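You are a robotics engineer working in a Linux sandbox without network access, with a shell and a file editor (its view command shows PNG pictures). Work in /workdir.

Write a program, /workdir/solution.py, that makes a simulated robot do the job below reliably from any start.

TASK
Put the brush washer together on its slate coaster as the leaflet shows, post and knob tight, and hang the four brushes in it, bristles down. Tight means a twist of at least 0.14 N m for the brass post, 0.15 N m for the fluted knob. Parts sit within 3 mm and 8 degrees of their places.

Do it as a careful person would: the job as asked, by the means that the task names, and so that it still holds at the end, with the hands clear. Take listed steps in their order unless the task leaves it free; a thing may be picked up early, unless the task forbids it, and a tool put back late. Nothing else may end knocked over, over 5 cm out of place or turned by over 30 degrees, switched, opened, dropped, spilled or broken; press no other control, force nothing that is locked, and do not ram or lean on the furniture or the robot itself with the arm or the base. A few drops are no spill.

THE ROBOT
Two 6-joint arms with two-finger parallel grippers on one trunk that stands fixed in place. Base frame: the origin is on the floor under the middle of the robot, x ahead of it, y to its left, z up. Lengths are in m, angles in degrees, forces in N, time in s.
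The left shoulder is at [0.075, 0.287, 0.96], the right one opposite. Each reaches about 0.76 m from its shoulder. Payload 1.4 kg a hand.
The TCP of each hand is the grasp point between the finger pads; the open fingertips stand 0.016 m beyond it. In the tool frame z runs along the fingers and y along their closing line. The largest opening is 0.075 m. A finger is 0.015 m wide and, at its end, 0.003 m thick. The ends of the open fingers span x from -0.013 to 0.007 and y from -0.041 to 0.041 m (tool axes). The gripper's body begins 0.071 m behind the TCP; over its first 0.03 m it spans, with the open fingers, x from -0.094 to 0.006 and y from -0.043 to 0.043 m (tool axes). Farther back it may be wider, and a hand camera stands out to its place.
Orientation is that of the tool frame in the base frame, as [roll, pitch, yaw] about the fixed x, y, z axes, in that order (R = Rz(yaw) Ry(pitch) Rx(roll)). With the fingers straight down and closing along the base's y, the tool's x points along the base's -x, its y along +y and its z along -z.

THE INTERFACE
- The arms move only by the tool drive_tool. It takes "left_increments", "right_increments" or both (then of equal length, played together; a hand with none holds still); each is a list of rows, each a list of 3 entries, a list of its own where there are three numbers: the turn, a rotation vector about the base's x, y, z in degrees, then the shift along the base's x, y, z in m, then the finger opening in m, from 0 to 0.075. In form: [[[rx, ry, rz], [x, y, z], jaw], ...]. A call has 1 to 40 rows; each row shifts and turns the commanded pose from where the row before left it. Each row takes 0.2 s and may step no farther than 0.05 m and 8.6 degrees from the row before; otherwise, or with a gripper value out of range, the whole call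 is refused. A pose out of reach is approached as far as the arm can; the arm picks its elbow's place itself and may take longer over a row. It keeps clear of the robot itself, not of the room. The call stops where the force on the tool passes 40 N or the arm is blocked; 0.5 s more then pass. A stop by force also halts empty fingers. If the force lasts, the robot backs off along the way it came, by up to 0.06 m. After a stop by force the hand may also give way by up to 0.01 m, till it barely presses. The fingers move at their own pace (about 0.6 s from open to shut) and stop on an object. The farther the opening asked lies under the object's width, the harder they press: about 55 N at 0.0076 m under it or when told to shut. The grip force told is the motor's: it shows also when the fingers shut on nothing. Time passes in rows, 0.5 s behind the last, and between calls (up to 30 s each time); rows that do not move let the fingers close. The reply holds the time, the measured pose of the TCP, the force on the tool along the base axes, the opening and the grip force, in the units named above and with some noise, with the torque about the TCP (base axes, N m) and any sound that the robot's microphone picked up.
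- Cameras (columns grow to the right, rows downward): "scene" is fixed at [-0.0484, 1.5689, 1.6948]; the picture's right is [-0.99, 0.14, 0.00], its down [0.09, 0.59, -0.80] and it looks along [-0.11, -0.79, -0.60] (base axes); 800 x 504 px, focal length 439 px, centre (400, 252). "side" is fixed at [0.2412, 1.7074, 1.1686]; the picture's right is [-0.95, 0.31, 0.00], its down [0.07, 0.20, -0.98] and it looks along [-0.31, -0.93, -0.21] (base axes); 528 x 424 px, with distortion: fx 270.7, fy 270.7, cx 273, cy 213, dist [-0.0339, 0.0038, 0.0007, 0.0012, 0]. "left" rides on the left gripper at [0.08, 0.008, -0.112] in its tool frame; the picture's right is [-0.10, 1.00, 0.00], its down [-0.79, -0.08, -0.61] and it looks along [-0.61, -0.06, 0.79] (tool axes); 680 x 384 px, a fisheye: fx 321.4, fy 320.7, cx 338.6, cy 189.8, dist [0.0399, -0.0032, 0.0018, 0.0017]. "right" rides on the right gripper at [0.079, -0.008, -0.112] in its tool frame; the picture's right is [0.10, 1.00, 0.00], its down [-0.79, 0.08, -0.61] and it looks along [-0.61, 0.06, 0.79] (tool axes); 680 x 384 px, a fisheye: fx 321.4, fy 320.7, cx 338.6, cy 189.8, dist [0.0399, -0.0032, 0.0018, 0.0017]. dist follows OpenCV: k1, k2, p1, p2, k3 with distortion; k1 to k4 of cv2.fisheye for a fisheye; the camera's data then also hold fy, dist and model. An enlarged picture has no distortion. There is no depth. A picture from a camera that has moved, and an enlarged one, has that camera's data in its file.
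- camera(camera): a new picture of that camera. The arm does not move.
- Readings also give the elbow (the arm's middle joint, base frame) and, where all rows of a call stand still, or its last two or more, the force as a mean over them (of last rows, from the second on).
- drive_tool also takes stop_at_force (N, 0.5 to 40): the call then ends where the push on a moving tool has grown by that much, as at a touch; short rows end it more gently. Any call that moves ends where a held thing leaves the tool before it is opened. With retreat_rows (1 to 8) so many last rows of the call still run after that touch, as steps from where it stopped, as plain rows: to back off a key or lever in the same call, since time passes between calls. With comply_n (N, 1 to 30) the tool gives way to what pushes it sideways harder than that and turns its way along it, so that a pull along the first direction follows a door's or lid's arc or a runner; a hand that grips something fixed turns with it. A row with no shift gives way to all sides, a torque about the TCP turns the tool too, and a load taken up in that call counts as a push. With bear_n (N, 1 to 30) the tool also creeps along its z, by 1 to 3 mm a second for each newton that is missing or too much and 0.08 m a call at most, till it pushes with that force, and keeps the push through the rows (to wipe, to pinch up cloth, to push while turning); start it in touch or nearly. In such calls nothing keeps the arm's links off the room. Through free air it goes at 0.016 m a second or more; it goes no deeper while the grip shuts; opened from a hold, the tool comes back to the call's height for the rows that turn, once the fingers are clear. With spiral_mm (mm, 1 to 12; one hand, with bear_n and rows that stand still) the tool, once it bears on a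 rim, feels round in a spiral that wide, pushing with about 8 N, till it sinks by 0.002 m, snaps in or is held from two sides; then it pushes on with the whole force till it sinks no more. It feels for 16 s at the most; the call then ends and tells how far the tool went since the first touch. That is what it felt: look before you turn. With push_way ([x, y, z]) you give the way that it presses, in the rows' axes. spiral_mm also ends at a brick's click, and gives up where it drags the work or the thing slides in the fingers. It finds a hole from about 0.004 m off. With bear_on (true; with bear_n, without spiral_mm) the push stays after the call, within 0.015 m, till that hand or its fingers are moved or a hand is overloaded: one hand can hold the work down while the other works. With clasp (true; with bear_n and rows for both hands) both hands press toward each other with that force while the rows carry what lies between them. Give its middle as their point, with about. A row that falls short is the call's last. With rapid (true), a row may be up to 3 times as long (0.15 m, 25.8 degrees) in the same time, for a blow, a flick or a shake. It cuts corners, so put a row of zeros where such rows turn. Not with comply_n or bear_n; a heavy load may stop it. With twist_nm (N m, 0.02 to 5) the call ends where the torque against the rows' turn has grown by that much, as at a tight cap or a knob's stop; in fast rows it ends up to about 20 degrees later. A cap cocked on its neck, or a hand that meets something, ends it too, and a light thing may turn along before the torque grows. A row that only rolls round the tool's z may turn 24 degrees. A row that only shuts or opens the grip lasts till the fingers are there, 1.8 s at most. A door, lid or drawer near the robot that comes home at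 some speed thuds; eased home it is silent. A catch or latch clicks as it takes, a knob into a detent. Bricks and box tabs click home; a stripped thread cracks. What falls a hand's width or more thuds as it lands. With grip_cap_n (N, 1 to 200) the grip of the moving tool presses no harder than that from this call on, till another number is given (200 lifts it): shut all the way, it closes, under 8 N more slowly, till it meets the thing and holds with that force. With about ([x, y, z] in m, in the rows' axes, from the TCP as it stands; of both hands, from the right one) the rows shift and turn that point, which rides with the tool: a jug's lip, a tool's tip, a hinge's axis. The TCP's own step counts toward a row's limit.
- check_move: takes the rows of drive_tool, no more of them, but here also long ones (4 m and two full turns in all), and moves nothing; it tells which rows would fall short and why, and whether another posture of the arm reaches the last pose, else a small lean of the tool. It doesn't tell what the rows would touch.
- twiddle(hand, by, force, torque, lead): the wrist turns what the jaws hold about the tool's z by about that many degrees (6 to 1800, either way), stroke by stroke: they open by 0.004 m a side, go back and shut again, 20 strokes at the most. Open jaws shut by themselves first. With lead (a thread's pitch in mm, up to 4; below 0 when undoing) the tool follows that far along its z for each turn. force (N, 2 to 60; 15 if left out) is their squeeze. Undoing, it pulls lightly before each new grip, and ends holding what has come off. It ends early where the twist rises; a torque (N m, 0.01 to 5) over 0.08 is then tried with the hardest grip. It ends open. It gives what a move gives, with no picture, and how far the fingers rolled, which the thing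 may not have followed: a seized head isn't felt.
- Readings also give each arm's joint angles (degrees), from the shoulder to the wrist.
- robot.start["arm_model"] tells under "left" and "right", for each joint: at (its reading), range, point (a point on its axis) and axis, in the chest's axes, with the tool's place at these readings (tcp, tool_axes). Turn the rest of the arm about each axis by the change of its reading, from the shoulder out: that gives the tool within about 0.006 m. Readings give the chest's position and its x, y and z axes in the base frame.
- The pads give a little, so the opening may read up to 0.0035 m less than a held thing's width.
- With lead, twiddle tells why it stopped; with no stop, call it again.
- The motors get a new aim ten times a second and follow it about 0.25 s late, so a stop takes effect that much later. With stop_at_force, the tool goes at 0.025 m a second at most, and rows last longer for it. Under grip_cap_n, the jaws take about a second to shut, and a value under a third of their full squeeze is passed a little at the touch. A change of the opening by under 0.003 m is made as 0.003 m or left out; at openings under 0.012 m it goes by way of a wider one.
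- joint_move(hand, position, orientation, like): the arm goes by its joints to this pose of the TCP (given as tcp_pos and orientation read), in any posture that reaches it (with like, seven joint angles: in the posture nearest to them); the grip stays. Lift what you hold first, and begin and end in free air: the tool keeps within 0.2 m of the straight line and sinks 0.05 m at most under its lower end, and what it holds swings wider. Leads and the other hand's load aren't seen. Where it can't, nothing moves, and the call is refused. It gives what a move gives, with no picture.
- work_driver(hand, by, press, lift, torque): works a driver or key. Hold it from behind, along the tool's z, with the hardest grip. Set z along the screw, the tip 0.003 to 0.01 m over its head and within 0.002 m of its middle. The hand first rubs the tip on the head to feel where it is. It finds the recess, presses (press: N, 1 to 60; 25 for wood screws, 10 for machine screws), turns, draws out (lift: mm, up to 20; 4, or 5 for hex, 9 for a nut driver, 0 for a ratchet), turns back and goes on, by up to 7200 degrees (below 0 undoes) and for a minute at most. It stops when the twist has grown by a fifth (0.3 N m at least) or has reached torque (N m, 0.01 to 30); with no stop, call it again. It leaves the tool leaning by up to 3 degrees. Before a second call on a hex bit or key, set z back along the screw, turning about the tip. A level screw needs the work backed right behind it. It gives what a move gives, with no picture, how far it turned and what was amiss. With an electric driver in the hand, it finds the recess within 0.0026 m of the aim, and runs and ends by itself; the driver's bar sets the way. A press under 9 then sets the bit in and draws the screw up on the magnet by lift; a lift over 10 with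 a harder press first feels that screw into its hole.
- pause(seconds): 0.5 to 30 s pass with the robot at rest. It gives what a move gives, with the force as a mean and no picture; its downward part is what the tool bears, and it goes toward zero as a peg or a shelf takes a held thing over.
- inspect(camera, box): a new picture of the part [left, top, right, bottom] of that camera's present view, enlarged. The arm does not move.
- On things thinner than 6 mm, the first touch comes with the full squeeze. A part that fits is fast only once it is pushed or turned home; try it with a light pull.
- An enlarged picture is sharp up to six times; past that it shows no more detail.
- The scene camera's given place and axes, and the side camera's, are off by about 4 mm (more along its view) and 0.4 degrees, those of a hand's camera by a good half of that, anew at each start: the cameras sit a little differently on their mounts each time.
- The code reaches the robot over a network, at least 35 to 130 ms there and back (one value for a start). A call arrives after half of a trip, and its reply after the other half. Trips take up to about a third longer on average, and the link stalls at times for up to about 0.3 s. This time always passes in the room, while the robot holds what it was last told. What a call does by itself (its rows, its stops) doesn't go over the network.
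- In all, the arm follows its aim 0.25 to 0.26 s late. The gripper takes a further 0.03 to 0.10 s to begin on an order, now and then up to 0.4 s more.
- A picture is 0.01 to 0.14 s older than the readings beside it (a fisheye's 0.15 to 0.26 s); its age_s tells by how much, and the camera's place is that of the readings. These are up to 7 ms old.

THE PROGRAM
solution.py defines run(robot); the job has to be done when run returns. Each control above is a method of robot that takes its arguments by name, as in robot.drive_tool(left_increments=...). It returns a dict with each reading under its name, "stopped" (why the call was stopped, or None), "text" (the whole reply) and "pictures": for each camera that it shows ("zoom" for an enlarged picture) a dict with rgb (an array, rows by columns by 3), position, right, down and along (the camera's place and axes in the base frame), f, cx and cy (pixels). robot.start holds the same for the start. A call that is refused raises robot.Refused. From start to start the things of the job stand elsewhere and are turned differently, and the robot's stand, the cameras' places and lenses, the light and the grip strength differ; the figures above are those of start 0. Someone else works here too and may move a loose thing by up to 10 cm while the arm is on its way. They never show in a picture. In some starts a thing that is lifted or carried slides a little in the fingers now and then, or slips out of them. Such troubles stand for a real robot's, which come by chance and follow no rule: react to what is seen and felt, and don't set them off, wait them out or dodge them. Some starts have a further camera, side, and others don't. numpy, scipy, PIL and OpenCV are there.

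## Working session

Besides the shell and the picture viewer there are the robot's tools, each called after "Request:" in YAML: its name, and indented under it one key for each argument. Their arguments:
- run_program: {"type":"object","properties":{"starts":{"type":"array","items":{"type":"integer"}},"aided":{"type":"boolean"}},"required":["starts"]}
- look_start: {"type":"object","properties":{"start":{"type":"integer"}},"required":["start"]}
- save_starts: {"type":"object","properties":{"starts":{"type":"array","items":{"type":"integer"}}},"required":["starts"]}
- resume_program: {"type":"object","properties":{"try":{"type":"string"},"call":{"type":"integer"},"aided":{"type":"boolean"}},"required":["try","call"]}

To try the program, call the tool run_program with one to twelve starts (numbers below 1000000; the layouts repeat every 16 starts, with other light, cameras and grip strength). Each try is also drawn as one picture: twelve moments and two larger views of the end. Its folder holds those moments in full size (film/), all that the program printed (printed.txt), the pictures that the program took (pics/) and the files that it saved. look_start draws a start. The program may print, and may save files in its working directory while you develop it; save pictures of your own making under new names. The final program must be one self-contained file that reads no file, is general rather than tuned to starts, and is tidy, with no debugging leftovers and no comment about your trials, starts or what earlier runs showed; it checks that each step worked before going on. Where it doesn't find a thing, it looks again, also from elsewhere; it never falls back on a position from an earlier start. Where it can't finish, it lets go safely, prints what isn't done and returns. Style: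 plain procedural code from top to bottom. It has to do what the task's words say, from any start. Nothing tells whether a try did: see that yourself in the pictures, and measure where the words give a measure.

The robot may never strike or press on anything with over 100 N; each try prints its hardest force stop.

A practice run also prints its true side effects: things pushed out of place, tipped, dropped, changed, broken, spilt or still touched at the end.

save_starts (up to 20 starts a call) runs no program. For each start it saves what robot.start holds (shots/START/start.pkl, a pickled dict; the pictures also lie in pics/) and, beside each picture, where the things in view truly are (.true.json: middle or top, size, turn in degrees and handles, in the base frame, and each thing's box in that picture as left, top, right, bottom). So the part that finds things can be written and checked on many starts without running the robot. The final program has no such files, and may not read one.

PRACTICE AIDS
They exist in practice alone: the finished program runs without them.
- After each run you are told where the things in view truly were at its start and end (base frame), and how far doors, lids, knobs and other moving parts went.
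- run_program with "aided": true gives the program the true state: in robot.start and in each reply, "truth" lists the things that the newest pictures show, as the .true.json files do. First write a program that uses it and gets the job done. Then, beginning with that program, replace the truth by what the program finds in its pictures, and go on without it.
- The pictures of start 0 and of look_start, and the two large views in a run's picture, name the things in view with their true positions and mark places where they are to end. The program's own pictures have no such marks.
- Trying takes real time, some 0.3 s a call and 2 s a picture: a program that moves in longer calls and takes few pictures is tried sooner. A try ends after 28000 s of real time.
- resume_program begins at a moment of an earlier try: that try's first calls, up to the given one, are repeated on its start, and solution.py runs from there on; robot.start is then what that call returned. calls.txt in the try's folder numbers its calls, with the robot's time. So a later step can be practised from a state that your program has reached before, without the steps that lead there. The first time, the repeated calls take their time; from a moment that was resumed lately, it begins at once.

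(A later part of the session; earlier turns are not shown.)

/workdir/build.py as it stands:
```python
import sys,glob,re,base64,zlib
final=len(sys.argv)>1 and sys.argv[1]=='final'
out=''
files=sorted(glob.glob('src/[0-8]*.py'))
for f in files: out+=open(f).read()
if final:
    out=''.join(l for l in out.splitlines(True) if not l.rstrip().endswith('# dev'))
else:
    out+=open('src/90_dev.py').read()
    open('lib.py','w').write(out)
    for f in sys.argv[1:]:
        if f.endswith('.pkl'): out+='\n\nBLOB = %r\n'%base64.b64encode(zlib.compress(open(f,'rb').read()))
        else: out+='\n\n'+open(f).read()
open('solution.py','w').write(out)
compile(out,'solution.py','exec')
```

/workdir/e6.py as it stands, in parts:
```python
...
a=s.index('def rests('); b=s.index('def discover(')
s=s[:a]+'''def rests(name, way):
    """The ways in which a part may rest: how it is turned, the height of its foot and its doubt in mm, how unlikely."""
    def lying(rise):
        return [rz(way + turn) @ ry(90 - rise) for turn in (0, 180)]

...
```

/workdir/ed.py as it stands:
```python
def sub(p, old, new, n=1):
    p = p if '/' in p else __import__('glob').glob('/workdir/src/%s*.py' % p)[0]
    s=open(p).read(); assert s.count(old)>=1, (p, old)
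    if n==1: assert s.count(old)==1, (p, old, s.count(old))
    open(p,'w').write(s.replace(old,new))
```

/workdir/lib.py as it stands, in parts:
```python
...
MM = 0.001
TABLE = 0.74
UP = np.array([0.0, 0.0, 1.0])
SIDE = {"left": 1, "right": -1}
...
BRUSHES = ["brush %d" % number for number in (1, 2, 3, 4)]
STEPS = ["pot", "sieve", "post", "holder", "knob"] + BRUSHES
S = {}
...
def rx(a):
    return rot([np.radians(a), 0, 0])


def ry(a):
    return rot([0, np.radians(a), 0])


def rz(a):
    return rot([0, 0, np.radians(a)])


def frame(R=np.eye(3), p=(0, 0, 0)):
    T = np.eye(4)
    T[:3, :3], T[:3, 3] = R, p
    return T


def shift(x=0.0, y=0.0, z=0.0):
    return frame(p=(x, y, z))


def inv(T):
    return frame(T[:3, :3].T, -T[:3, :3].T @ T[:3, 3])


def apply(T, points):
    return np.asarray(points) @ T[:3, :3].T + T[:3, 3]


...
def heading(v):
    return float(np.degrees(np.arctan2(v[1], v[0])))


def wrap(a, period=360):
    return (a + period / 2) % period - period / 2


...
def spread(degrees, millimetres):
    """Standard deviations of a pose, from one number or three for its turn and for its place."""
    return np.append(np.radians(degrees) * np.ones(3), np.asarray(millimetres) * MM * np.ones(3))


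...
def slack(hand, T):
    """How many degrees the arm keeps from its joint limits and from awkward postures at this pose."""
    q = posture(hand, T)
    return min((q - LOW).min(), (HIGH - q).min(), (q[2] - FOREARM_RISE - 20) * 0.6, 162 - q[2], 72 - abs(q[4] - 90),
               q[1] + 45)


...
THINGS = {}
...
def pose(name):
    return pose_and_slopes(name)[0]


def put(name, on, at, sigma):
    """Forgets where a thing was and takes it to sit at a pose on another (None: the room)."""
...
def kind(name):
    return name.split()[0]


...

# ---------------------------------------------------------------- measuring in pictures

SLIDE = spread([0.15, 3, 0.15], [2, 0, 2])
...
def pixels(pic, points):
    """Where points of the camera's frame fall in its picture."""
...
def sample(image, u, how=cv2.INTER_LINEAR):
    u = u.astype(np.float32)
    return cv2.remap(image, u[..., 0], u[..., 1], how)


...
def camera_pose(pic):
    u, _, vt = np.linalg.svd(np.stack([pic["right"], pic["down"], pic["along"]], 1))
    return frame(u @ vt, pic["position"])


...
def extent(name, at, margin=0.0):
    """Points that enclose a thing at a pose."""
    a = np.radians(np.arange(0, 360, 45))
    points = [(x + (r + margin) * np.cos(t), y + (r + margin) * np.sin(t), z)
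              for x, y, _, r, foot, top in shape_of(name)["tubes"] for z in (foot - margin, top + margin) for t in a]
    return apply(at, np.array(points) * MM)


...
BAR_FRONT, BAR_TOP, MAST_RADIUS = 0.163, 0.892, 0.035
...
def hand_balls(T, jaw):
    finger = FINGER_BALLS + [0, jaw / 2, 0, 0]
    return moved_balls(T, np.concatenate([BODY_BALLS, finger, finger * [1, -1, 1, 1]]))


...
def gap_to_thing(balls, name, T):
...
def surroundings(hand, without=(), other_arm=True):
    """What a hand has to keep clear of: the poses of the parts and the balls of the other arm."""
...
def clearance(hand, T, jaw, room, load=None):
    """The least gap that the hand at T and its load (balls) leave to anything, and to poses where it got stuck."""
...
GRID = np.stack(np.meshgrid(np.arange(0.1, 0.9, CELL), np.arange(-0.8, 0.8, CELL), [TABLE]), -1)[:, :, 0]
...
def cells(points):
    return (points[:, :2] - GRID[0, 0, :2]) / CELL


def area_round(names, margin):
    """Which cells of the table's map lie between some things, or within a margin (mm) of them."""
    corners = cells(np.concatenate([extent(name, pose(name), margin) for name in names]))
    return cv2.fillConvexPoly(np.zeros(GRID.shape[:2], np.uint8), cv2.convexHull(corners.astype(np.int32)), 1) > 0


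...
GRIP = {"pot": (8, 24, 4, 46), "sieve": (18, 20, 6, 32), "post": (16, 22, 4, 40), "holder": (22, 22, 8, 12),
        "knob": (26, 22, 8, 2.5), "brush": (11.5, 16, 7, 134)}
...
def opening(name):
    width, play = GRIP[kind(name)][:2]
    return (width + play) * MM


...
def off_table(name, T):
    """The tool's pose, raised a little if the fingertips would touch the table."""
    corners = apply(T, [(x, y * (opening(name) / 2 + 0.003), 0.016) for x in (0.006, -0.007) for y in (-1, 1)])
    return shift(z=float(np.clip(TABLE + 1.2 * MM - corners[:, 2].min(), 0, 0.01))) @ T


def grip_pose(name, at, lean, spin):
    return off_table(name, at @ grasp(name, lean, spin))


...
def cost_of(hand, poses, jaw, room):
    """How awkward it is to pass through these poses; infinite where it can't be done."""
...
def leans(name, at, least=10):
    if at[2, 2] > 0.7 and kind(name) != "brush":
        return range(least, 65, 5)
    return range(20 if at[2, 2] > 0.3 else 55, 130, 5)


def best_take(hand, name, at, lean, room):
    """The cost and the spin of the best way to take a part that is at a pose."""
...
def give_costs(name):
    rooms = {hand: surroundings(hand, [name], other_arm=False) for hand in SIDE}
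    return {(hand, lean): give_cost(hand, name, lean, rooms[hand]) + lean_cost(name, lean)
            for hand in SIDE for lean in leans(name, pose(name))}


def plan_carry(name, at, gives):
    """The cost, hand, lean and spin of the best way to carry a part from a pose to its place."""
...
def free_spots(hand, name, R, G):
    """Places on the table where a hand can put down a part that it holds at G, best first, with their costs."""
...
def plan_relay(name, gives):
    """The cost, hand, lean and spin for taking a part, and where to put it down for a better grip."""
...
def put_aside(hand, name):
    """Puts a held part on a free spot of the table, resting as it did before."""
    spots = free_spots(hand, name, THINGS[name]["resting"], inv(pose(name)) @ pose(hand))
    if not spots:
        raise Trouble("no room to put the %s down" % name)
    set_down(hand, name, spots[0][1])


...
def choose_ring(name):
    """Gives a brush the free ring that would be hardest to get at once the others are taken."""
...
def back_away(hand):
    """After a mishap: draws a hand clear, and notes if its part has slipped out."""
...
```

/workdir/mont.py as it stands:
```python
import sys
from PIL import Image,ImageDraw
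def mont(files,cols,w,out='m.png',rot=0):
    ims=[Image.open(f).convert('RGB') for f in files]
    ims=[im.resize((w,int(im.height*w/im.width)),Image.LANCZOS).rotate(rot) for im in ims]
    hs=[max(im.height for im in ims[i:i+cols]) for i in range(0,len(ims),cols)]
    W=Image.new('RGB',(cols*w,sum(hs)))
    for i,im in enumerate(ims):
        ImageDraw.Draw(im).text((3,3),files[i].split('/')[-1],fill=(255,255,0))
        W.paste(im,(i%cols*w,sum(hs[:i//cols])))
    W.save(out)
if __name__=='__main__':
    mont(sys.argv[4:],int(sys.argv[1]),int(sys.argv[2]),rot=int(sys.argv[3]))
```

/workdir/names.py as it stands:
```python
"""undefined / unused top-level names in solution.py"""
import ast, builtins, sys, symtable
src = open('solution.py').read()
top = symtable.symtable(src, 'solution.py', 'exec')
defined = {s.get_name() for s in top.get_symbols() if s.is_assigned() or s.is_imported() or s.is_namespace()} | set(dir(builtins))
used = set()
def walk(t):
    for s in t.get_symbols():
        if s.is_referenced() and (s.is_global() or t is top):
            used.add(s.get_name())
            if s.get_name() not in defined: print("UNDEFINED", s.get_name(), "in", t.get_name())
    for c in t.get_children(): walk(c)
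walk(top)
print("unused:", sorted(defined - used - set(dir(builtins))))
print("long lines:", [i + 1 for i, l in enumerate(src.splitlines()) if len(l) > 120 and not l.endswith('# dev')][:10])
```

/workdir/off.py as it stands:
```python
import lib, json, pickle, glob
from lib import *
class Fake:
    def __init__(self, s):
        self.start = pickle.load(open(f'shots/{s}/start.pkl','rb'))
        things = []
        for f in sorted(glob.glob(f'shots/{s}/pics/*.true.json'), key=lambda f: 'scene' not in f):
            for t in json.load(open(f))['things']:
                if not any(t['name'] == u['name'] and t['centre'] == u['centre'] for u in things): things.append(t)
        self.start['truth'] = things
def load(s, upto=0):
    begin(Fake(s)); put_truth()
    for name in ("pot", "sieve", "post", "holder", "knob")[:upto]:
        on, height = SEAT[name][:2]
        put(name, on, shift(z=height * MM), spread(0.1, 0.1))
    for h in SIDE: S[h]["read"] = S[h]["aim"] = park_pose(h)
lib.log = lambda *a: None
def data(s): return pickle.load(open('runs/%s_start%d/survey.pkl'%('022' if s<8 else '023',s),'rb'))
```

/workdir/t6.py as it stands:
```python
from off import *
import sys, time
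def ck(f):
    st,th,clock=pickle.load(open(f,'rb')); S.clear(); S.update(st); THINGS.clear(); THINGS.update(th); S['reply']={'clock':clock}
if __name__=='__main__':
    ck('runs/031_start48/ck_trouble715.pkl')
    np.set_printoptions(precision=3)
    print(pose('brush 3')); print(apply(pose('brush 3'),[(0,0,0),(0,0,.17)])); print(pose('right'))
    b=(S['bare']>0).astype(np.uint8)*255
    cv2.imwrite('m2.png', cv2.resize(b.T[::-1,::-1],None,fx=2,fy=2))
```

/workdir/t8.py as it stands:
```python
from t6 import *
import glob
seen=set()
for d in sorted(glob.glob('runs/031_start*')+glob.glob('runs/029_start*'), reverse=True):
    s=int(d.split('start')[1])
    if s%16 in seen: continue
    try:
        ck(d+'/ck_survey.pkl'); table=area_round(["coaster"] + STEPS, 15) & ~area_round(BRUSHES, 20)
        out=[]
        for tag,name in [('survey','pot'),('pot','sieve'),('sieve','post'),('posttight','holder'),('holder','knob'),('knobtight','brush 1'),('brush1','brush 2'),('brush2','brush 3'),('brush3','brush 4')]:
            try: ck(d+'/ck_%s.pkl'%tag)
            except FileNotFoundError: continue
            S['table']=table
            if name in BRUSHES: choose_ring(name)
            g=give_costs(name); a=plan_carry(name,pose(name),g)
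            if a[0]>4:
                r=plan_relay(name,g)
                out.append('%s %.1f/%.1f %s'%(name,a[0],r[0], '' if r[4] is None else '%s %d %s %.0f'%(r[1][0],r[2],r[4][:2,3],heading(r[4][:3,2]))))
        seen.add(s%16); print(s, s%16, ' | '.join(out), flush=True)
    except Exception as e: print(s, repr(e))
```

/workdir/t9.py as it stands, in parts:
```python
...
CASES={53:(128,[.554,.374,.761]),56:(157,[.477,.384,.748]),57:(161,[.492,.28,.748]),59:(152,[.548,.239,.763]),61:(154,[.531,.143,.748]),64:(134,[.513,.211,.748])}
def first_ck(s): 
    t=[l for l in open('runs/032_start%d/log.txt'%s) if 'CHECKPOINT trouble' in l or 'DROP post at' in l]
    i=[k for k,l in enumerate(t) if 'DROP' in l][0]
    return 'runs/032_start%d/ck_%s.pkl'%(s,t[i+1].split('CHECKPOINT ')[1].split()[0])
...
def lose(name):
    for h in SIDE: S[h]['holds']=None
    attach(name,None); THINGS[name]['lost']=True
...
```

View /workdir/m.png

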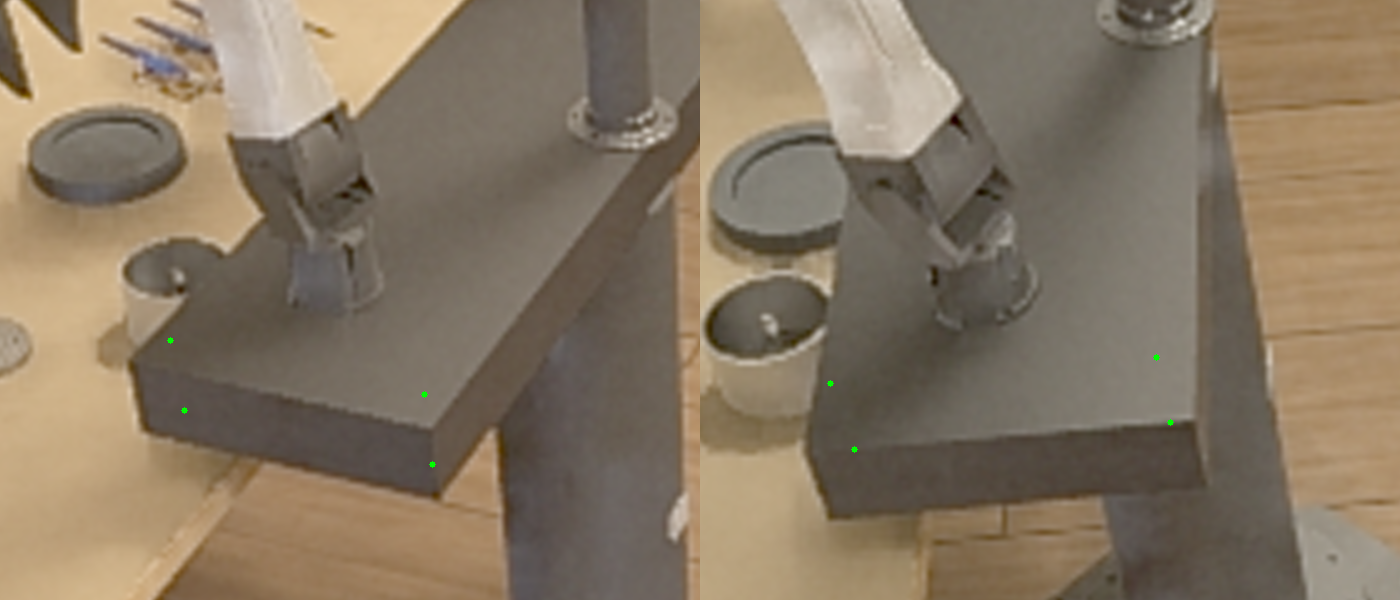

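```bash
cd /workdir && cat > /tmp/e.py <<'E'
from ed import sub
sub('45','BAR_FRONT, BAR_TOP, MAST_RADIUS = 0.163, 0.892, 0.035','BAR_FRONT, BAR_FOOT, BAR_TOP, MAST_RADIUS = 0.163, 0.826, 0.892, 0.035')
sub('45','''    bar = np.maximum(balls[:, 0] - BAR_FRONT, balls[:, 2] - BAR_TOP)
''','''    bar = np.max([balls[:, 0] - BAR_FRONT, balls[:, 2] - BAR_TOP, BAR_FOOT - balls[:, 2]], axis=0)
''')
E
python3 /tmp/e.py 2>&1 || (cp /tmp/e.py ./_e.py && python3 _e.py); python3 build.py; cat > t11.py <<'E'
from t6 import *
ck('runs/032_start56/ck_trouble586.pkl'); THINGS['knob']['lost']=False
at=pose('knob')
for hand in SIDE:
    room=surroundings(hand,['knob'],other_arm=False)
    for roll in (0,-25,25):
      best=[]
      for lean in range(-50,71,10):
        for spin in range(0,360,15):
            T=off_table('knob',grip_pose('knob',at,lean,spin)@frame(rx(roll)))
            poses=[T, T @ shift(z=-0.03), T @ shift(z=-0.06)]
            sl=min(slack(hand,P) for P in poses)
            if sl>3: best.append(([round(clearance(hand,P,opening('knob'),room)/MM) for P in poses+[shift(z=.04)@T]],round(sl),spin,lean))
      print(hand,roll,sorted(best,key=lambda b:-min(b[0][:3]))[:3])
E
python3 t11.py
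```

```text
left 0 [([-12, -6, -1, -21], 13, 45, -40), ([-12, -2, 4, -16], 16, 30, -30), ([-13, 7, 13, -10], 22, 30, -40)]
left -25 [([-11, -5, 3, -22], 22, 60, -30), ([-12, 2, 8, -16], 29, 45, -30), ([-13, 7, 12, -10], 27, 30, -30)]
left 25 [([-11, -4, 3, -22], 25, 300, -30), ([-11, -13, -1, -29], 22, 285, -30), ([-14, -10, 2, -27], 14, 285, -40)]
right 0 [([-8, 11, 20, 1], 23, 330, -40), ([-11, 5, 13, -9], 10, 315, -40), ([-11, -4, 5, -15], 9, 315, -30)]
right -25 [([-13, 10, 19, 7], 30, 0, -30), ([-13, 10, 25, 3], 13, 15, -30), ([-13, -7, -9, -17], 11, 330, -30)]
right 25 [([-1, 8, 12, -10], 9, 300, -30), ([-14, 7, 17, -6], 14, 300, -40), ([-28, -12, 2, -21], 7, 165, 60)]
```

```bash
cd /workdir && grep -h "gripped post" runs/031_start*/log.txt runs/032_start*/log.txt | cut -c1-100 | awk '{print $5,$6}' | tr '\n' ';'; echo; grep -n "hexagon\|range(30" src/*.py; grep -B3 -A6 "gripped post" runs/032_start60/log.txt | tail -12 | cut -c1-200
```

```text
post 0.0148;post 0.015;post 0.0151;post 0.015;post 0.0148;post 0.015;post 0.015;post 0.015;post 0.0148;post 0.015;post 0.0149;post 0.0149;post 0.015;post 0.0151;post 0.0147;post 0.0147;post 0.015;post 0.0169;post 0.0147;0.0169 [-0.35;0.0174 [;post 0.015;post 0.0149;post 0.0147;post 0.015;post 0.0147;post 0.015;post 0.0148;post 0.0146;
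src/30_shapes.py:22:def hexagon(radius, foot, top):
src/30_shapes.py:35:    "post": joined(hexagon(8.97, 0, 52), stud(52, 85)),
src/60_handling.py:85:    for spin in range(30, 390, 60) if name == "post" and at[2, 2] > 0.7 else level + np.arange(0, 360, 15):
[ 148| 502]    trim left [-0.07 -0.02 -0.96] [ 0.11  0.23 -0.72  0.83  0.25  0.15]
--
[ 154| 523]          truth: post [4. 4. 4.] z764 tilt 0/0 yaw -117.0
[ 155| 528]   fit064 left x3.0 sur 3 post 0.94/560 d1.7mm 0.0deg
[ 155| 528]          truth: post [5. 4. 3.] z764 tilt 0/0 yaw -117.0
[ 161| 538] gripped post 0.015 [-0.17  0.03 -0.12  0.68 -0.25  0.86]
[ 162| 545]   fit065 left x2.4 sur 0 post 0.94/455 d0.2mm 0.1deg
[ 162| 545]          truth: post [4. 5. 2.] z795 tilt 1/1 yaw -117.0
[ 167| 555]    trim left [-1.03  0.67 -1.37] [ 0.17 -0.27 -0.77  0.59  0.55  0.27]
[ 167| 560]   fit066 left x2.5 sur 0 post 0.94/460 d0.1mm 0.0deg
[ 167| 560]          truth: post [6. 4. 1.] z823 tilt 1/1 yaw -160.0
[ 167| 563]   fit067 left x1.9 sur 1 post 0.93/393 d0.0mm 0.0deg | pot 0.95/654 d0.5mm 0.1deg | coaster 0.86/326 d0.3mm 0.0deg
```

```bash
cd /workdir && grep -H "gripped post" runs/032_start*/log.txt | grep -v "0.01[45]" | cut -c1-120; python3 mont.py 2 700 0 runs/032_start60/fit064.jpg runs/032_start60/fit065.jpg
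```

```text
runs/032_start56/log.txt:[ 356| 962] gripped post 0.0169 [-0.1  -0.31 -0.06  0.33  0.22  1.1 ]
runs/032_start57/log.txt:[ 336|1012] gripped post 0.0169 [-0.35 -0.2   0.18 -0.05 -0.49 -0.15]
runs/032_start57/log.txt:[ 388|1136] gripped post 0.0174 [ 0.54  0.49  0.48  1.85 -2.59  1.12]
```

View /workdir/m.png

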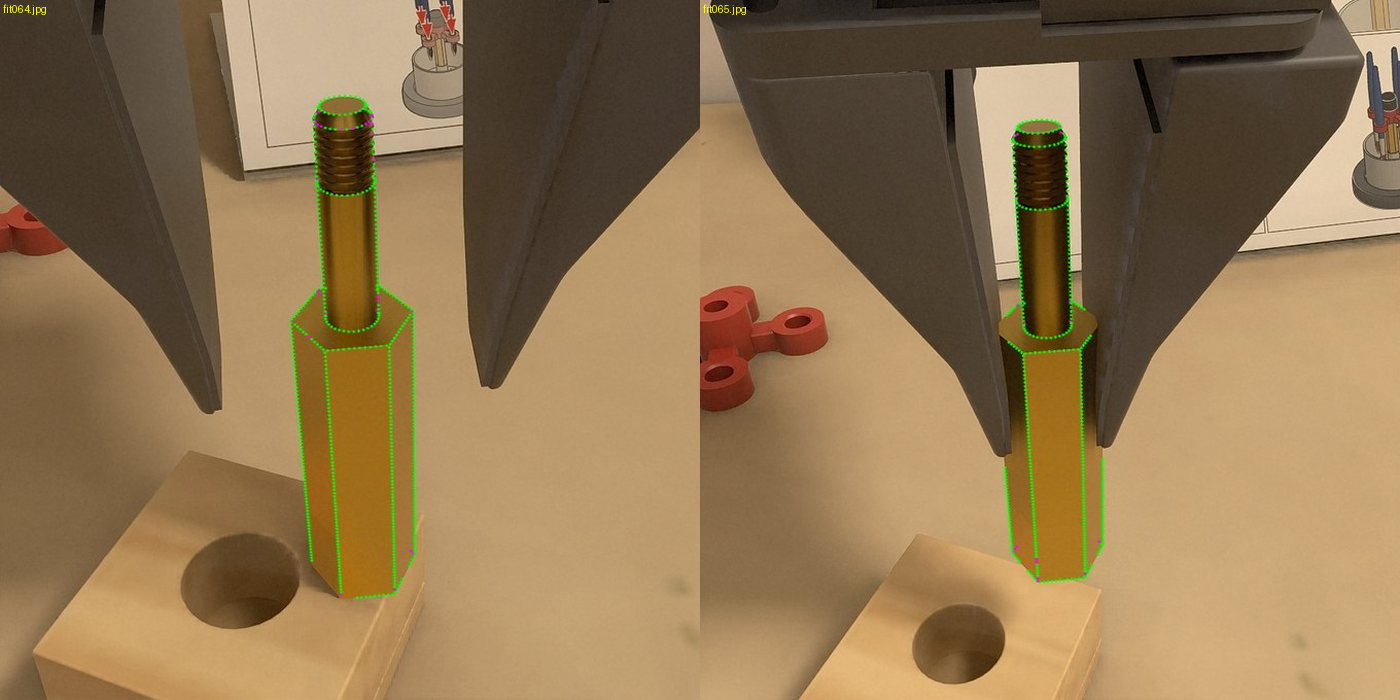

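```bash
cd /workdir && cat > _e.py <<'E'
from ed import sub
sub('60','''    put(name, hand, at @ frame(rz(wrap(heading(at[1]), 60) * (name == "post"))), np.zeros(6))
''','''    if name == "post":
        at = at @ frame(rz(wrap(heading(at[1]) - 30 * (S[hand]["width"] > 0.0163), 60)))
    put(name, hand, at, np.zeros(6))
''')
sub('60','''def leans(name, at, least=10):
    if at[2, 2] > 0.7 and kind(name) != "brush":
        return range(least, 65, 5)
    return range(20 if at[2, 2] > 0.3 else 55, 130, 5)
''','''def leans(name, at, backward=False):
    """By how much the fingers may lean from a part's axis; backward too, if it is only to be put down again."""
    if at[2, 2] > 0.7 and kind(name) != "brush":
        return range(-40 if backward else 10, 65, 5)
    return [*range(20 if at[2, 2] > 0.3 else 55, 130, 5), *range(-125, -50 if backward else -125, 10)]
''')
sub('60','leans(name, pose(name), -40)}','leans(name, pose(name), True)}')
sub('60','''def grasp(name, lean, spin):
    """The tool's pose in a part's frame, its fingers leaning so far from the part's axis."""
    depth, height = GRIP[kind(name)][2:]
''','''def grip_height(name):
    return GRIP[kind(name)][3] + THINGS[name].get("higher", 0)


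def grasp(name, lean, spin):
    """The tool's pose in a part's frame, its fingers leaning so far from the part's axis."""
    depth, height = GRIP[kind(name)][2], grip_height(name)
''')
sub('60','R[:, 2] * GRIP[kind(name)][3] * MM)','R[:, 2] * grip_height(name) * MM)')
sub('62','GRIP[kind(name)][3] * MM * UP)','grip_height(name) * MM * UP)')
sub('62','(SLIDE, 3 * SLIDE), pose(hand))','(SLIDE, 3 * SLIDE, spread(7, 4)), pose(hand))')
sub('80','''    for attempt in range(8):
        try:
            for hand in SIDE if attempt else []:
                back_away(hand)
''','''    for attempt in range(10):
        try:
            for hand in SIDE if attempt else []:
                back_away(hand)
                if S[hand]["holds"] and attempt % 2 == 0:
                    put_aside(hand, S[hand]["holds"])
''')
sub('80','''                if name in BRUSHES:
                    choose_ring(name)
''','''                if name in BRUSHES:
                    THINGS[name]["higher"] = (0, 0, -16, 14, -30)[attempt % 5]
                    choose_ring(name)
''')
E
python3 _e.py; python3 build.py; python3 names.py; cat > t11.py <<'E'
from t9 import *
import time
for s in (61,):
    ck(first_ck(s)); lose('post')
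    c=np.array(CASES[s][1])
    for yaw in range(0,360,45):
        R=rz(yaw)@ry(90)
        put('post',None,frame(R,c*[1,1,0]+[0,0,TABLE+0.0075]-R[:,2]*0.0425),spread(1,1))
        t=time.time(); g=give_costs('post'); a=plan_carry('post',pose('post'),g); r=plan_relay('post',g) if a[0]>4 else None
        print(s,yaw,a,r and r[:4], r and r[4] is not None and (r[4][:3,3].round(2),round(heading(r[4][:3,2]))),'%.0fs'%(time.time()-t),flush=True)
ck('runs/032_start68/ck_trouble693.pkl' if os.path.exists('runs/032_start68/ck_trouble693.pkl') else 'runs/032_start68/ck_trouble694.pkl')
n='brush 2'; THINGS[n]['lost']=False; print(pose(n).round(3))
for h in (0,-16,14,-30):
    THINGS[n]['higher']=h; choose_ring(n); g=give_costs(n); print(h,plan_carry(n,pose(n),g),plan_relay(n,g)[:4])
E
python3 t11.py
```

```text
unused: ['ConvexHull', '_', 'put_truth', 'restore', 'run']
long lines: [1943, 1958, 1962, 1971, 1996, 2015, 2016, 2022, 2025, 2035]
61 0 (inf, None, None, None) (np.float64(14.441765775033115), 'left', 105, np.float64(0.0)) (array([ 0.37, -0.09,  0.75]), -60) 2s
61 45 (inf, None, None, None) (np.float64(14.680220343741547), 'left', 105, np.float64(0.0)) (array([ 0.38, -0.04,  0.75]), -75) 2s
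61 90 (np.float64(8.147153360300845), 'left', 65, np.float64(0.0)) (np.float64(16.551554249779517), 'left', 80, np.float64(0.0)) (array([0.43, 0.24, 0.75]), -90) 2s
61 135 (inf, None, None, None) (inf, None, None, None) False 0s
61 180 (inf, None, None, None) (inf, None, None, None) False 1s
61 225 (np.float64(7.7545397050359135), 'left', 55, np.float64(0.0)) (np.float64(17.139774317050467), 'left', 55, np.float64(0.0)) (array([0.4 , 0.16, 0.75]), -105) 2s
61 270 (np.float64(15.57238848306638), 'left', 85, np.float64(0.0)) (np.float64(15.40503577046264), 'left', 105, np.float64(0.0)) (array([ 0.37, -0.09,  0.75]), -60) 2s
61 315 (inf, None, None, None) (np.float64(14.235239616324147), 'left', 105, np.float64(0.0)) (array([ 0.38, -0.04,  0.75]), -75) 2s
[[-0.01  0.04  1.    0.45]
 [ 0.    1.   -0.04 -0.24]
 [-1.   -0.   -0.01  0.76]
 [ 0.    0.    0.    1.  ]]
0 (inf, None, None, None) (inf, None, None, None)
-16 (inf, None, None, None) (inf, None, None, None)
14 (inf, None, None, None) (inf, None, None, None)
-30 (inf, None, None, None) (inf, None, None, None)Traceback (most recent call last):
  File "/workdir/_e.py", line 2, in <module>
    sub('60','''    put(name, hand, at @ frame(rz(wrap(heading(at[1]), 60) * (name == "post"))), np.zeros(6))
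    ~~~^^^^^^^^^^^^^^^^^^^^^^^^^^^^^^^^^^^^^^^^^^^^^^^^^^^^^^^^^^^^^^^^^^^^^^^^^^^^^^^^^^^^^^^^^^^^^^^^^^^^^^
    ''','''    if name == "post":
    ^^^^^^^^^^^^^^^^^^^^^^^^^^^^^
            at = at @ frame(rz(wrap(heading(at[1]) - 30 * (S[hand]["width"] > 0.0163), 60)))
            ^^^^^^^^^^^^^^^^^^^^^^^^^^^^^^^^^^^^^^^^^^^^^^^^^^^^^^^^^^^^^^^^^^^^^^^^^^^^^^^^
        put(name, hand, at, np.zeros(6))
        ^^^^^^^^^^^^^^^^^^^^^^^^^^^^^^^^
    ''')
    ^^^^
  File "/workdir/ed.py", line 3, in sub
    s=open(p).read(); assert s.count(old)>=1, (p, old)
                             ^^^^^^^^^^^^^^^
AssertionError: ('/workdir/src/60_handling.py', '    put(name, hand, at @ frame(rz(wrap(heading(at[1]), 60) * (name == "post"))), np.zeros(6))\n')
```

```bash
cd /workdir && sed -i "0,/sub('60'/s//sub('62'/" _e.py && python3 _e.py; python3 build.py; python3 names.py; cat >> t11.py <<'E'
print({m:(pose(m)[:3,3].round(3).tolist(),round(heading(pose(m)[:3,2]))) for m in BRUSHES})
THINGS[n]['higher']=0
at=pose(n); room=surroundings('right',[n],other_arm=False); level = heading(at[2, :2] * -1)
for lean in range(65,130,15):
    T=grip_pose(n,at,lean,level)
    poses = [T, T @ shift(z=-0.03), T @ shift(z=-0.06), shift(z=0.04) @ T]
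    print(lean, T[:3,2].round(2), [round(slack('right',P)) for P in poses], [round(clearance('right',P,opening(n),room)/MM) for P in poses], {m:round(gap_to_thing(hand_balls(T,opening(n)),m,a)/MM) for m,a in room['things'].items() if m in BRUSHES})
E
python3 t11.py
```

```text
unused: ['ConvexHull', '_', 'put_truth', 'restore', 'run']
long lines: [1953, 1968, 1972, 1981, 2006, 2025, 2026, 2032, 2035, 2045]
61 0 (inf, None, None, None) (np.float64(14.441765775033115), 'left', 105, np.float64(0.0)) (array([ 0.37, -0.09,  0.75]), -60) 2s
61 45 (inf, None, None, None) (np.float64(14.680220343741547), 'left', 105, np.float64(0.0)) (array([ 0.38, -0.04,  0.75]), -75) 2s
61 90 (np.float64(8.147153360300845), 'left', 65, np.float64(0.0)) (np.float64(16.551554249779517), 'left', 80, np.float64(0.0)) (array([0.43, 0.24, 0.75]), -90) 2s
61 135 (inf, None, None, None) (np.float64(13.48609538205632), 'left', -55, np.float64(180.0)) (array([ 0.4 , -0.16,  0.75]), 105) 2s
61 180 (inf, None, None, None) (np.float64(13.752581477432496), 'left', -55, np.float64(180.0)) (array([ 0.41, -0.15,  0.75]), 120) 2s
61 225 (np.float64(7.7545397050359135), 'left', 55, np.float64(0.0)) (np.float64(17.139774317050467), 'left', 55, np.float64(0.0)) (array([0.4 , 0.16, 0.75]), -105) 2s
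61 270 (np.float64(15.57238848306638), 'left', 85, np.float64(0.0)) (np.float64(15.40503577046264), 'left', 105, np.float64(0.0)) (array([ 0.37, -0.09,  0.75]), -60) 2s
61 315 (inf, None, None, None) (np.float64(14.235239616324147), 'left', 105, np.float64(0.0)) (array([ 0.38, -0.04,  0.75]), -75) 2s
[[-0.01  0.04  1.    0.45]
 [ 0.    1.   -0.04 -0.24]
 [-1.   -0.   -0.01  0.76]
 [ 0.    0.    0.    1.  ]]
0 (inf, None, None, None) (inf, None, None, None)
-16 (inf, None, None, None) (inf, None, None, None)
14 (inf, None, None, None) (inf, None, None, None)
-30 (inf, None, None, None) (np.float64(13.478396693815819), 'right', 105, np.float64(0.010740149657945779))
{'brush 1': ([0.373, 0.09, 0.786], -141), 'brush 2': ([0.45, -0.237, 0.761], -2), 'brush 3': ([0.455, -0.105, 0.761], -2), 'brush 4': ([0.453, -0.148, 0.761], -2)}
65 [-0.43  0.02 -0.9 ] [-12, -14, -16, -15] [-40, -33, -35, -34] {'brush 1': 100, 'brush 3': 102, 'brush 4': 60}
80 [-0.18  0.01 -0.98] [-12, -12, -12, -12] [1, -7, -16, -4] {'brush 1': 100, 'brush 3': 105, 'brush 4': 62}
95 [ 0.08 -0.   -1.  ] [-12, -12, -12, -12] [11, 41, 57, 51] {'brush 1': 100, 'brush 3': 104, 'brush 4': 64}
110 [ 0.34 -0.01 -0.94] [16, 18, 19, 14] [10, 38, 66, 50] {'brush 1': 100, 'brush 3': 101, 'brush 4': 62}
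125 [ 0.57 -0.02 -0.82] [33, 36, 38, 32] [9, 34, 59, 49] {'brush 1': 100, 'brush 3': 97, 'brush 4': 59}
```

```bash
cd /workdir && cat > t12.py <<'E'
from t9 import *
ck('runs/032_start68/ck_trouble693.pkl' if os.path.exists('runs/032_start68/ck_trouble693.pkl') else 'runs/032_start68/ck_trouble694.pkl')
name='brush 2'; THINGS[name]['lost']=False; choose_ring(name); gives=give_costs(name)
print({k:round(v,1) for k,v in gives.items() if v<np.inf})
hand='right'; room=surroundings(hand,[name],other_arm=False)
takes = {lean: best_take(hand, name, pose(name), lean, room) for lean in leans(name, pose(name), True)}
print({k:round(v[0],1) for k,v in takes.items() if v[0]<np.inf})
for lean in (105,110,115,120):
    G = inv(pose(name)) @ grip_pose(name, pose(name), lean, takes[lean][1])
    spots = free_spots(hand, name, pose(name)[:3, :3], G)
    few = dict(sorted(gives.items(), key=lambda item: item[1])[:6])
    print(lean,len(spots),[(apply(at,[0,0,.134])[:2].round(2).tolist(),round(heading(at[:3,2])),round(cost_of(hand, [off_table(name, at @ G)], opening(name), room),1),round(plan_carry(name,at,few)[0],1)) for c,at in spots[:14]])
b=np.dstack([S['table']*120,(S['bare']>0)*120,S['table']*0]).astype(np.uint8)
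for n in STEPS+['coaster','block']:
    for p in cells(extent(n,pose(n))).astype(int): cv2.circle(b,tuple(p),1,(255,255,255),-1)
Image.fromarray(cv2.resize(b.transpose(1,0,2)[::-1,::-1],None,fx=2,fy=2)).save('m.png')
E
python3 t12.py
```

```text
{('left', 55): np.float64(1.5), ('left', 60): np.float64(1.6), ('left', 65): np.float64(1.9), ('left', 70): np.float64(2.1), ('left', 75): np.float64(2.4), ('left', 80): np.float64(3.2), ('left', 85): np.float64(4.0), ('left', 90): np.float64(6.6), ('right', 55): np.float64(0.2), ('right', 60): np.float64(0.0), ('right', 65): np.float64(0.0), ('right', 70): np.float64(0.0), ('right', 75): np.float64(0.2), ('right', 80): np.float64(0.4), ('right', 85): np.float64(0.6), ('right', 90): np.float64(2.3)}
{105: np.float64(3.4), 110: np.float64(0.8), 115: np.float64(0.4), 120: np.float64(0.5), 125: np.float64(0.5)}
105 5 [([0.51, -0.04], -2, np.float64(3.3), inf), ([0.51, 0.04], -62, np.float64(5.7), np.float64(6.4)), ([0.51, -0.0], -62, np.float64(4.7), np.float64(5.6)), ([0.39, 0.16], -32, inf, inf), ([0.47, 0.08], -62, inf, np.float64(5.8))]
110 4 [([0.51, -0.0], 28, np.float64(3.9), inf), ([0.51, -0.04], -2, np.float64(3.4), inf), ([0.47, -0.0], 58, np.float64(3.3), inf), ([0.47, 0.04], 58, np.float64(3.6), inf)]
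115 4 [([0.51, -0.0], 28, np.float64(3.2), inf), ([0.51, -0.04], -2, np.float64(3.4), inf), ([0.47, -0.0], 58, np.float64(3.3), inf), ([0.47, 0.04], 58, np.float64(3.3), inf)]
120 5 [([0.51, -0.0], 28, np.float64(3.2), inf), ([0.51, -0.04], -2, np.float64(3.5), inf), ([0.47, -0.0], 58, np.float64(3.3), inf), ([0.47, 0.04], 58, np.float64(3.3), inf), ([0.47, 0.08], 88, np.float64(4.4), inf)]
```

View /workdir/m.png

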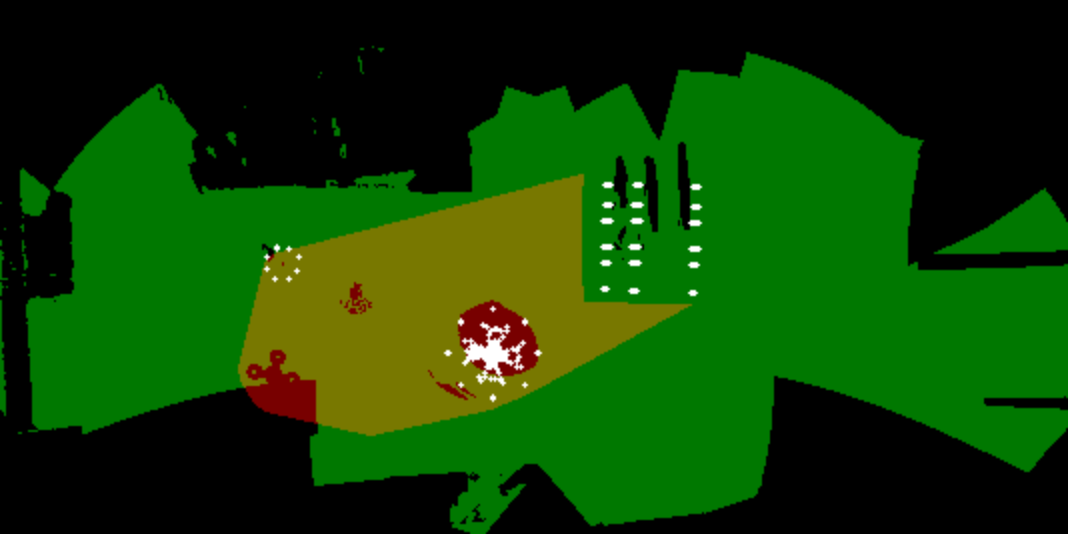

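```bash
cd /workdir && ls shots | tr '\n' ' '; cat > t13.py <<'E'
from t6 import *
from PIL import Image
out=[]
G=np.stack(np.meshgrid(np.arange(1.0,-1.0,-0.0053), np.arange(1.1,0.0,-0.0053),[TABLE]),-1)[:,:,0][...,[1,0,2]]
for s in range(16):
    f=Fake(s); pic=f.start['pictures']['scene']; C=camera_pose(pic)
    img=((pic['rgb']/255.)**0.7*255).astype(np.uint8)
    w=sample(img,pixels(pic,apply(inv(C),G))).copy()
    def px(x,y): return int((1.0-y)/0.0053),int((1.1-x)/0.0053)
    cv2.rectangle(w,px(0.3,0.5),px(0.6,-0.5),(0,255,0),1)
    for t in f.start['truth']:
        if any(k in t['name'] for k in ('coaster','pot','sieve','holder','knob','brass','wash b')): cv2.circle(w,px(*t['centre'][:2]),2,(255,0,255),-1)
    cv2.putText(w,str(s),(3,15),0,0.5,(255,255,0),1)
    out.append(w)
Image.fromarray(np.vstack([np.hstack(out[i:i+4]) for i in range(0,16,4)])).save('m.png')
E
python3 t13.py
```

```text
0 1 10 11 12 13 14 15 2 3 4 5 6 7 8 9 
```

View /workdir/m.png

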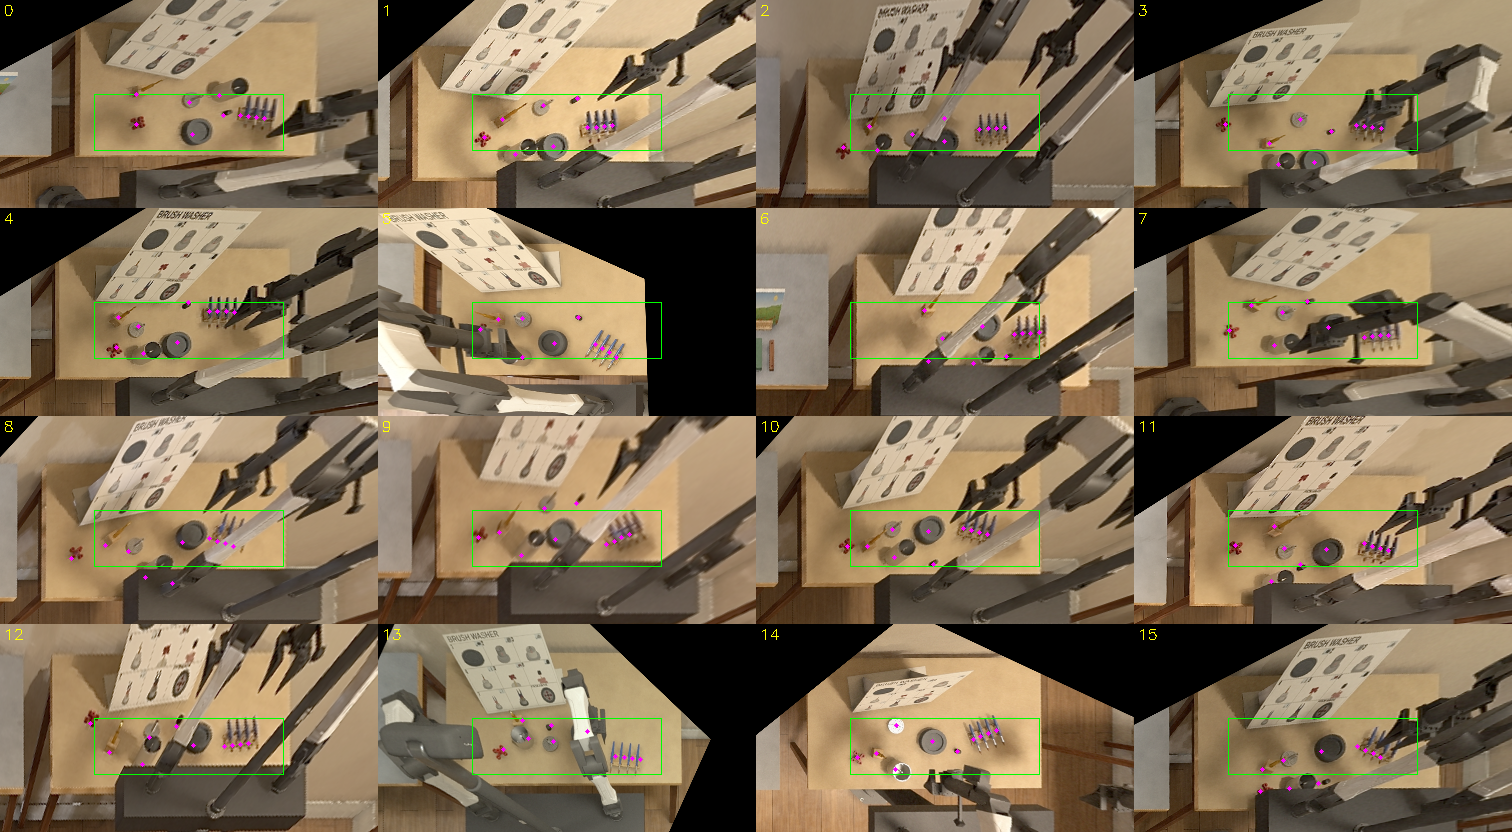

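```bash
cd /workdir && cat > _e.py <<'E'
from ed import sub
sub('55','''def survey():
    """Measures each camera against its own fingers, and finds all parts.

    The floor and the brushes' rest may have the table's colour, so only the table between the parts is relied on.
    """
''','''def free_table():
    """Where things can be put down.

    The floor and the brushes' rest may have the table's colour, so only the table between the parts is relied on.
    """
    parts = ["coaster"] + STEPS
    corners = np.concatenate([extent(name, pose(name), 15) for name in parts])
    amid = ((GRID > corners.min(0)) & (GRID < corners.max(0)))[..., :2].all(2)
    bare = np.any([S["bare"] > 0] + [area_round([name], 25) for name in parts], axis=0)
    return amid & bare & ~area_round(BRUSHES, 20)


def survey():
    """Measures each camera against its own fingers, and finds all parts."""
''')
sub('55','''    S["table"] = area_round(["coaster"] + STEPS, 15) & ~area_round(BRUSHES, 20)
''','''    S["table"] = free_table()
''')
sub('60','(S["table"] & (S["bare"] > 0)).astype(np.uint8)','S["table"].astype(np.uint8)')
E
python3 _e.py; python3 build.py; sed -i 's/table=area_round(\["coaster"\] + STEPS, 15) & ~area_round(BRUSHES, 20)/table=free_table(); MAPS.append(table)/; s/^seen=set()/seen=set(); MAPS=[]/' t8.py; cat >> t8.py <<'E'
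from PIL import Image
M=[(m.T[::-1,::-1][60:250,30:500]*200+30).astype(np.uint8) for m in MAPS]; M+=[M[0]*0]*(-len(M)%3)
Image.fromarray(np.vstack([np.hstack(M[i:i+3]) for i in range(0,len(M),3)])).save('m.png')
E
time python3 t8.py
```

```text
52 4 brush 1 inf/9.2 r 115 [ 0.28 -0.23] 58 | brush 2 inf/9.2 r 115 [ 0.28 -0.23] 58 | brush 3 inf/9.6 r 125 [ 0.28 -0.23] 58 | brush 4 inf/9.0 r 120 [ 0.28 -0.23] 58
51 3 brush 2 4.7/7.7 r 90 [ 0.19 -0.23] 53 | brush 3 8.2/9.3 r 90 [ 0.19 -0.19] 53 | brush 4 4.3/8.1 r 90 [ 0.19 -0.23] 53
50 2 brush 2 5.7/10.3 r 90 [ 0.28 -0.25] 95
49 1 brush 2 4.1/9.5 r 100 [ 0.28 -0.25] 95
48 0 brush 1 7.4/10.6 r 100 [ 0.32 -0.12] -38 | brush 2 8.8/10.3 r 100 [ 0.32 -0.12] -38 | brush 3 10.1/10.9 r 100 [ 0.32 -0.12] -38
47 15 holder inf/0.9 l -30 [0.31 0.2 ] 124
46 14 brush 1 9.8/9.8 r 110 [ 0.33 -0.01] 80 | brush 2 inf/9.5 r 110 [ 0.29 -0.21] 80 | brush 3 inf/8.3 r 105 [ 0.33 -0.17] 81 | brush 4 inf/8.9 r 105 [ 0.33 -0.25] 81
45 13 
44 12 brush 2 4.5/9.8 r 100 [ 0.37 -0.13] 97 | brush 3 5.6/10.0 r 100 [ 0.37 -0.13] 97 | brush 4 6.0/9.7 r 100 [ 0.37 -0.13] 97
43 11 
42 10 brush 1 5.5/9.6 r 115 [0.32 0.03] 76 | brush 4 5.0/9.2 r 105 [ 0.32 -0.25] 76
41 9 
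40 8 brush 3 4.1/8.7 r 105 [ 0.23 -0.25] 72
38 6 brush 2 7.9/9.2 r 100 [ 0.27 -0.17] 92 | brush 3 5.3/8.8 r 90 [ 0.24 -0.07] 33 | brush 4 5.5/9.0 r 95 [ 0.28 -0.17] 93
37 5 
real	2m58.593s
user	2m57.407s
sys	0m0.107s
```

View /workdir/m.png

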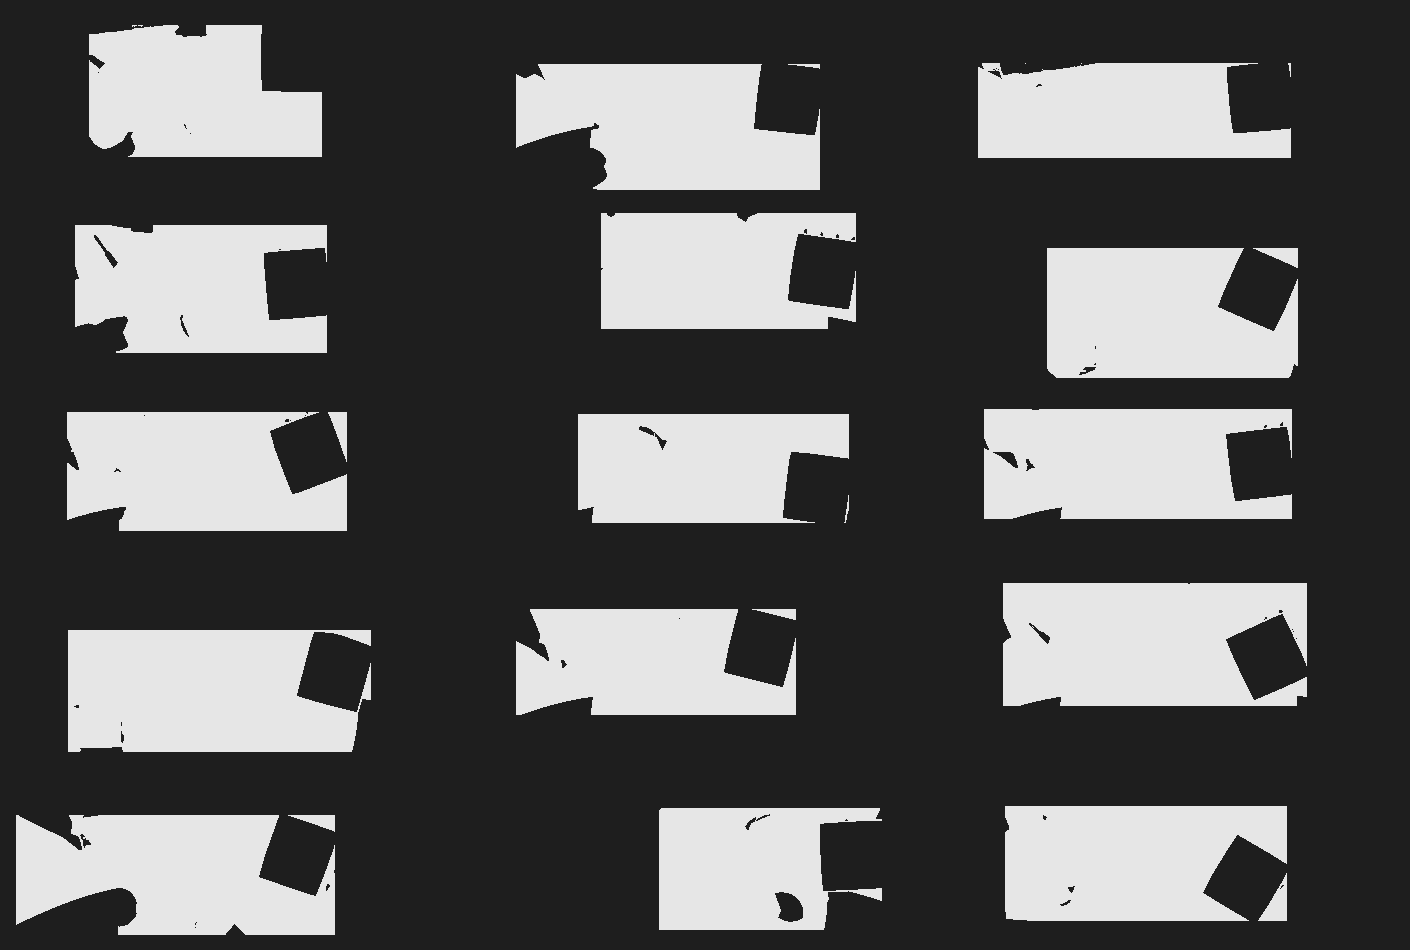

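```bash
cd /workdir && python3 build.py dev/drop.py
```

```text
(no output)
```

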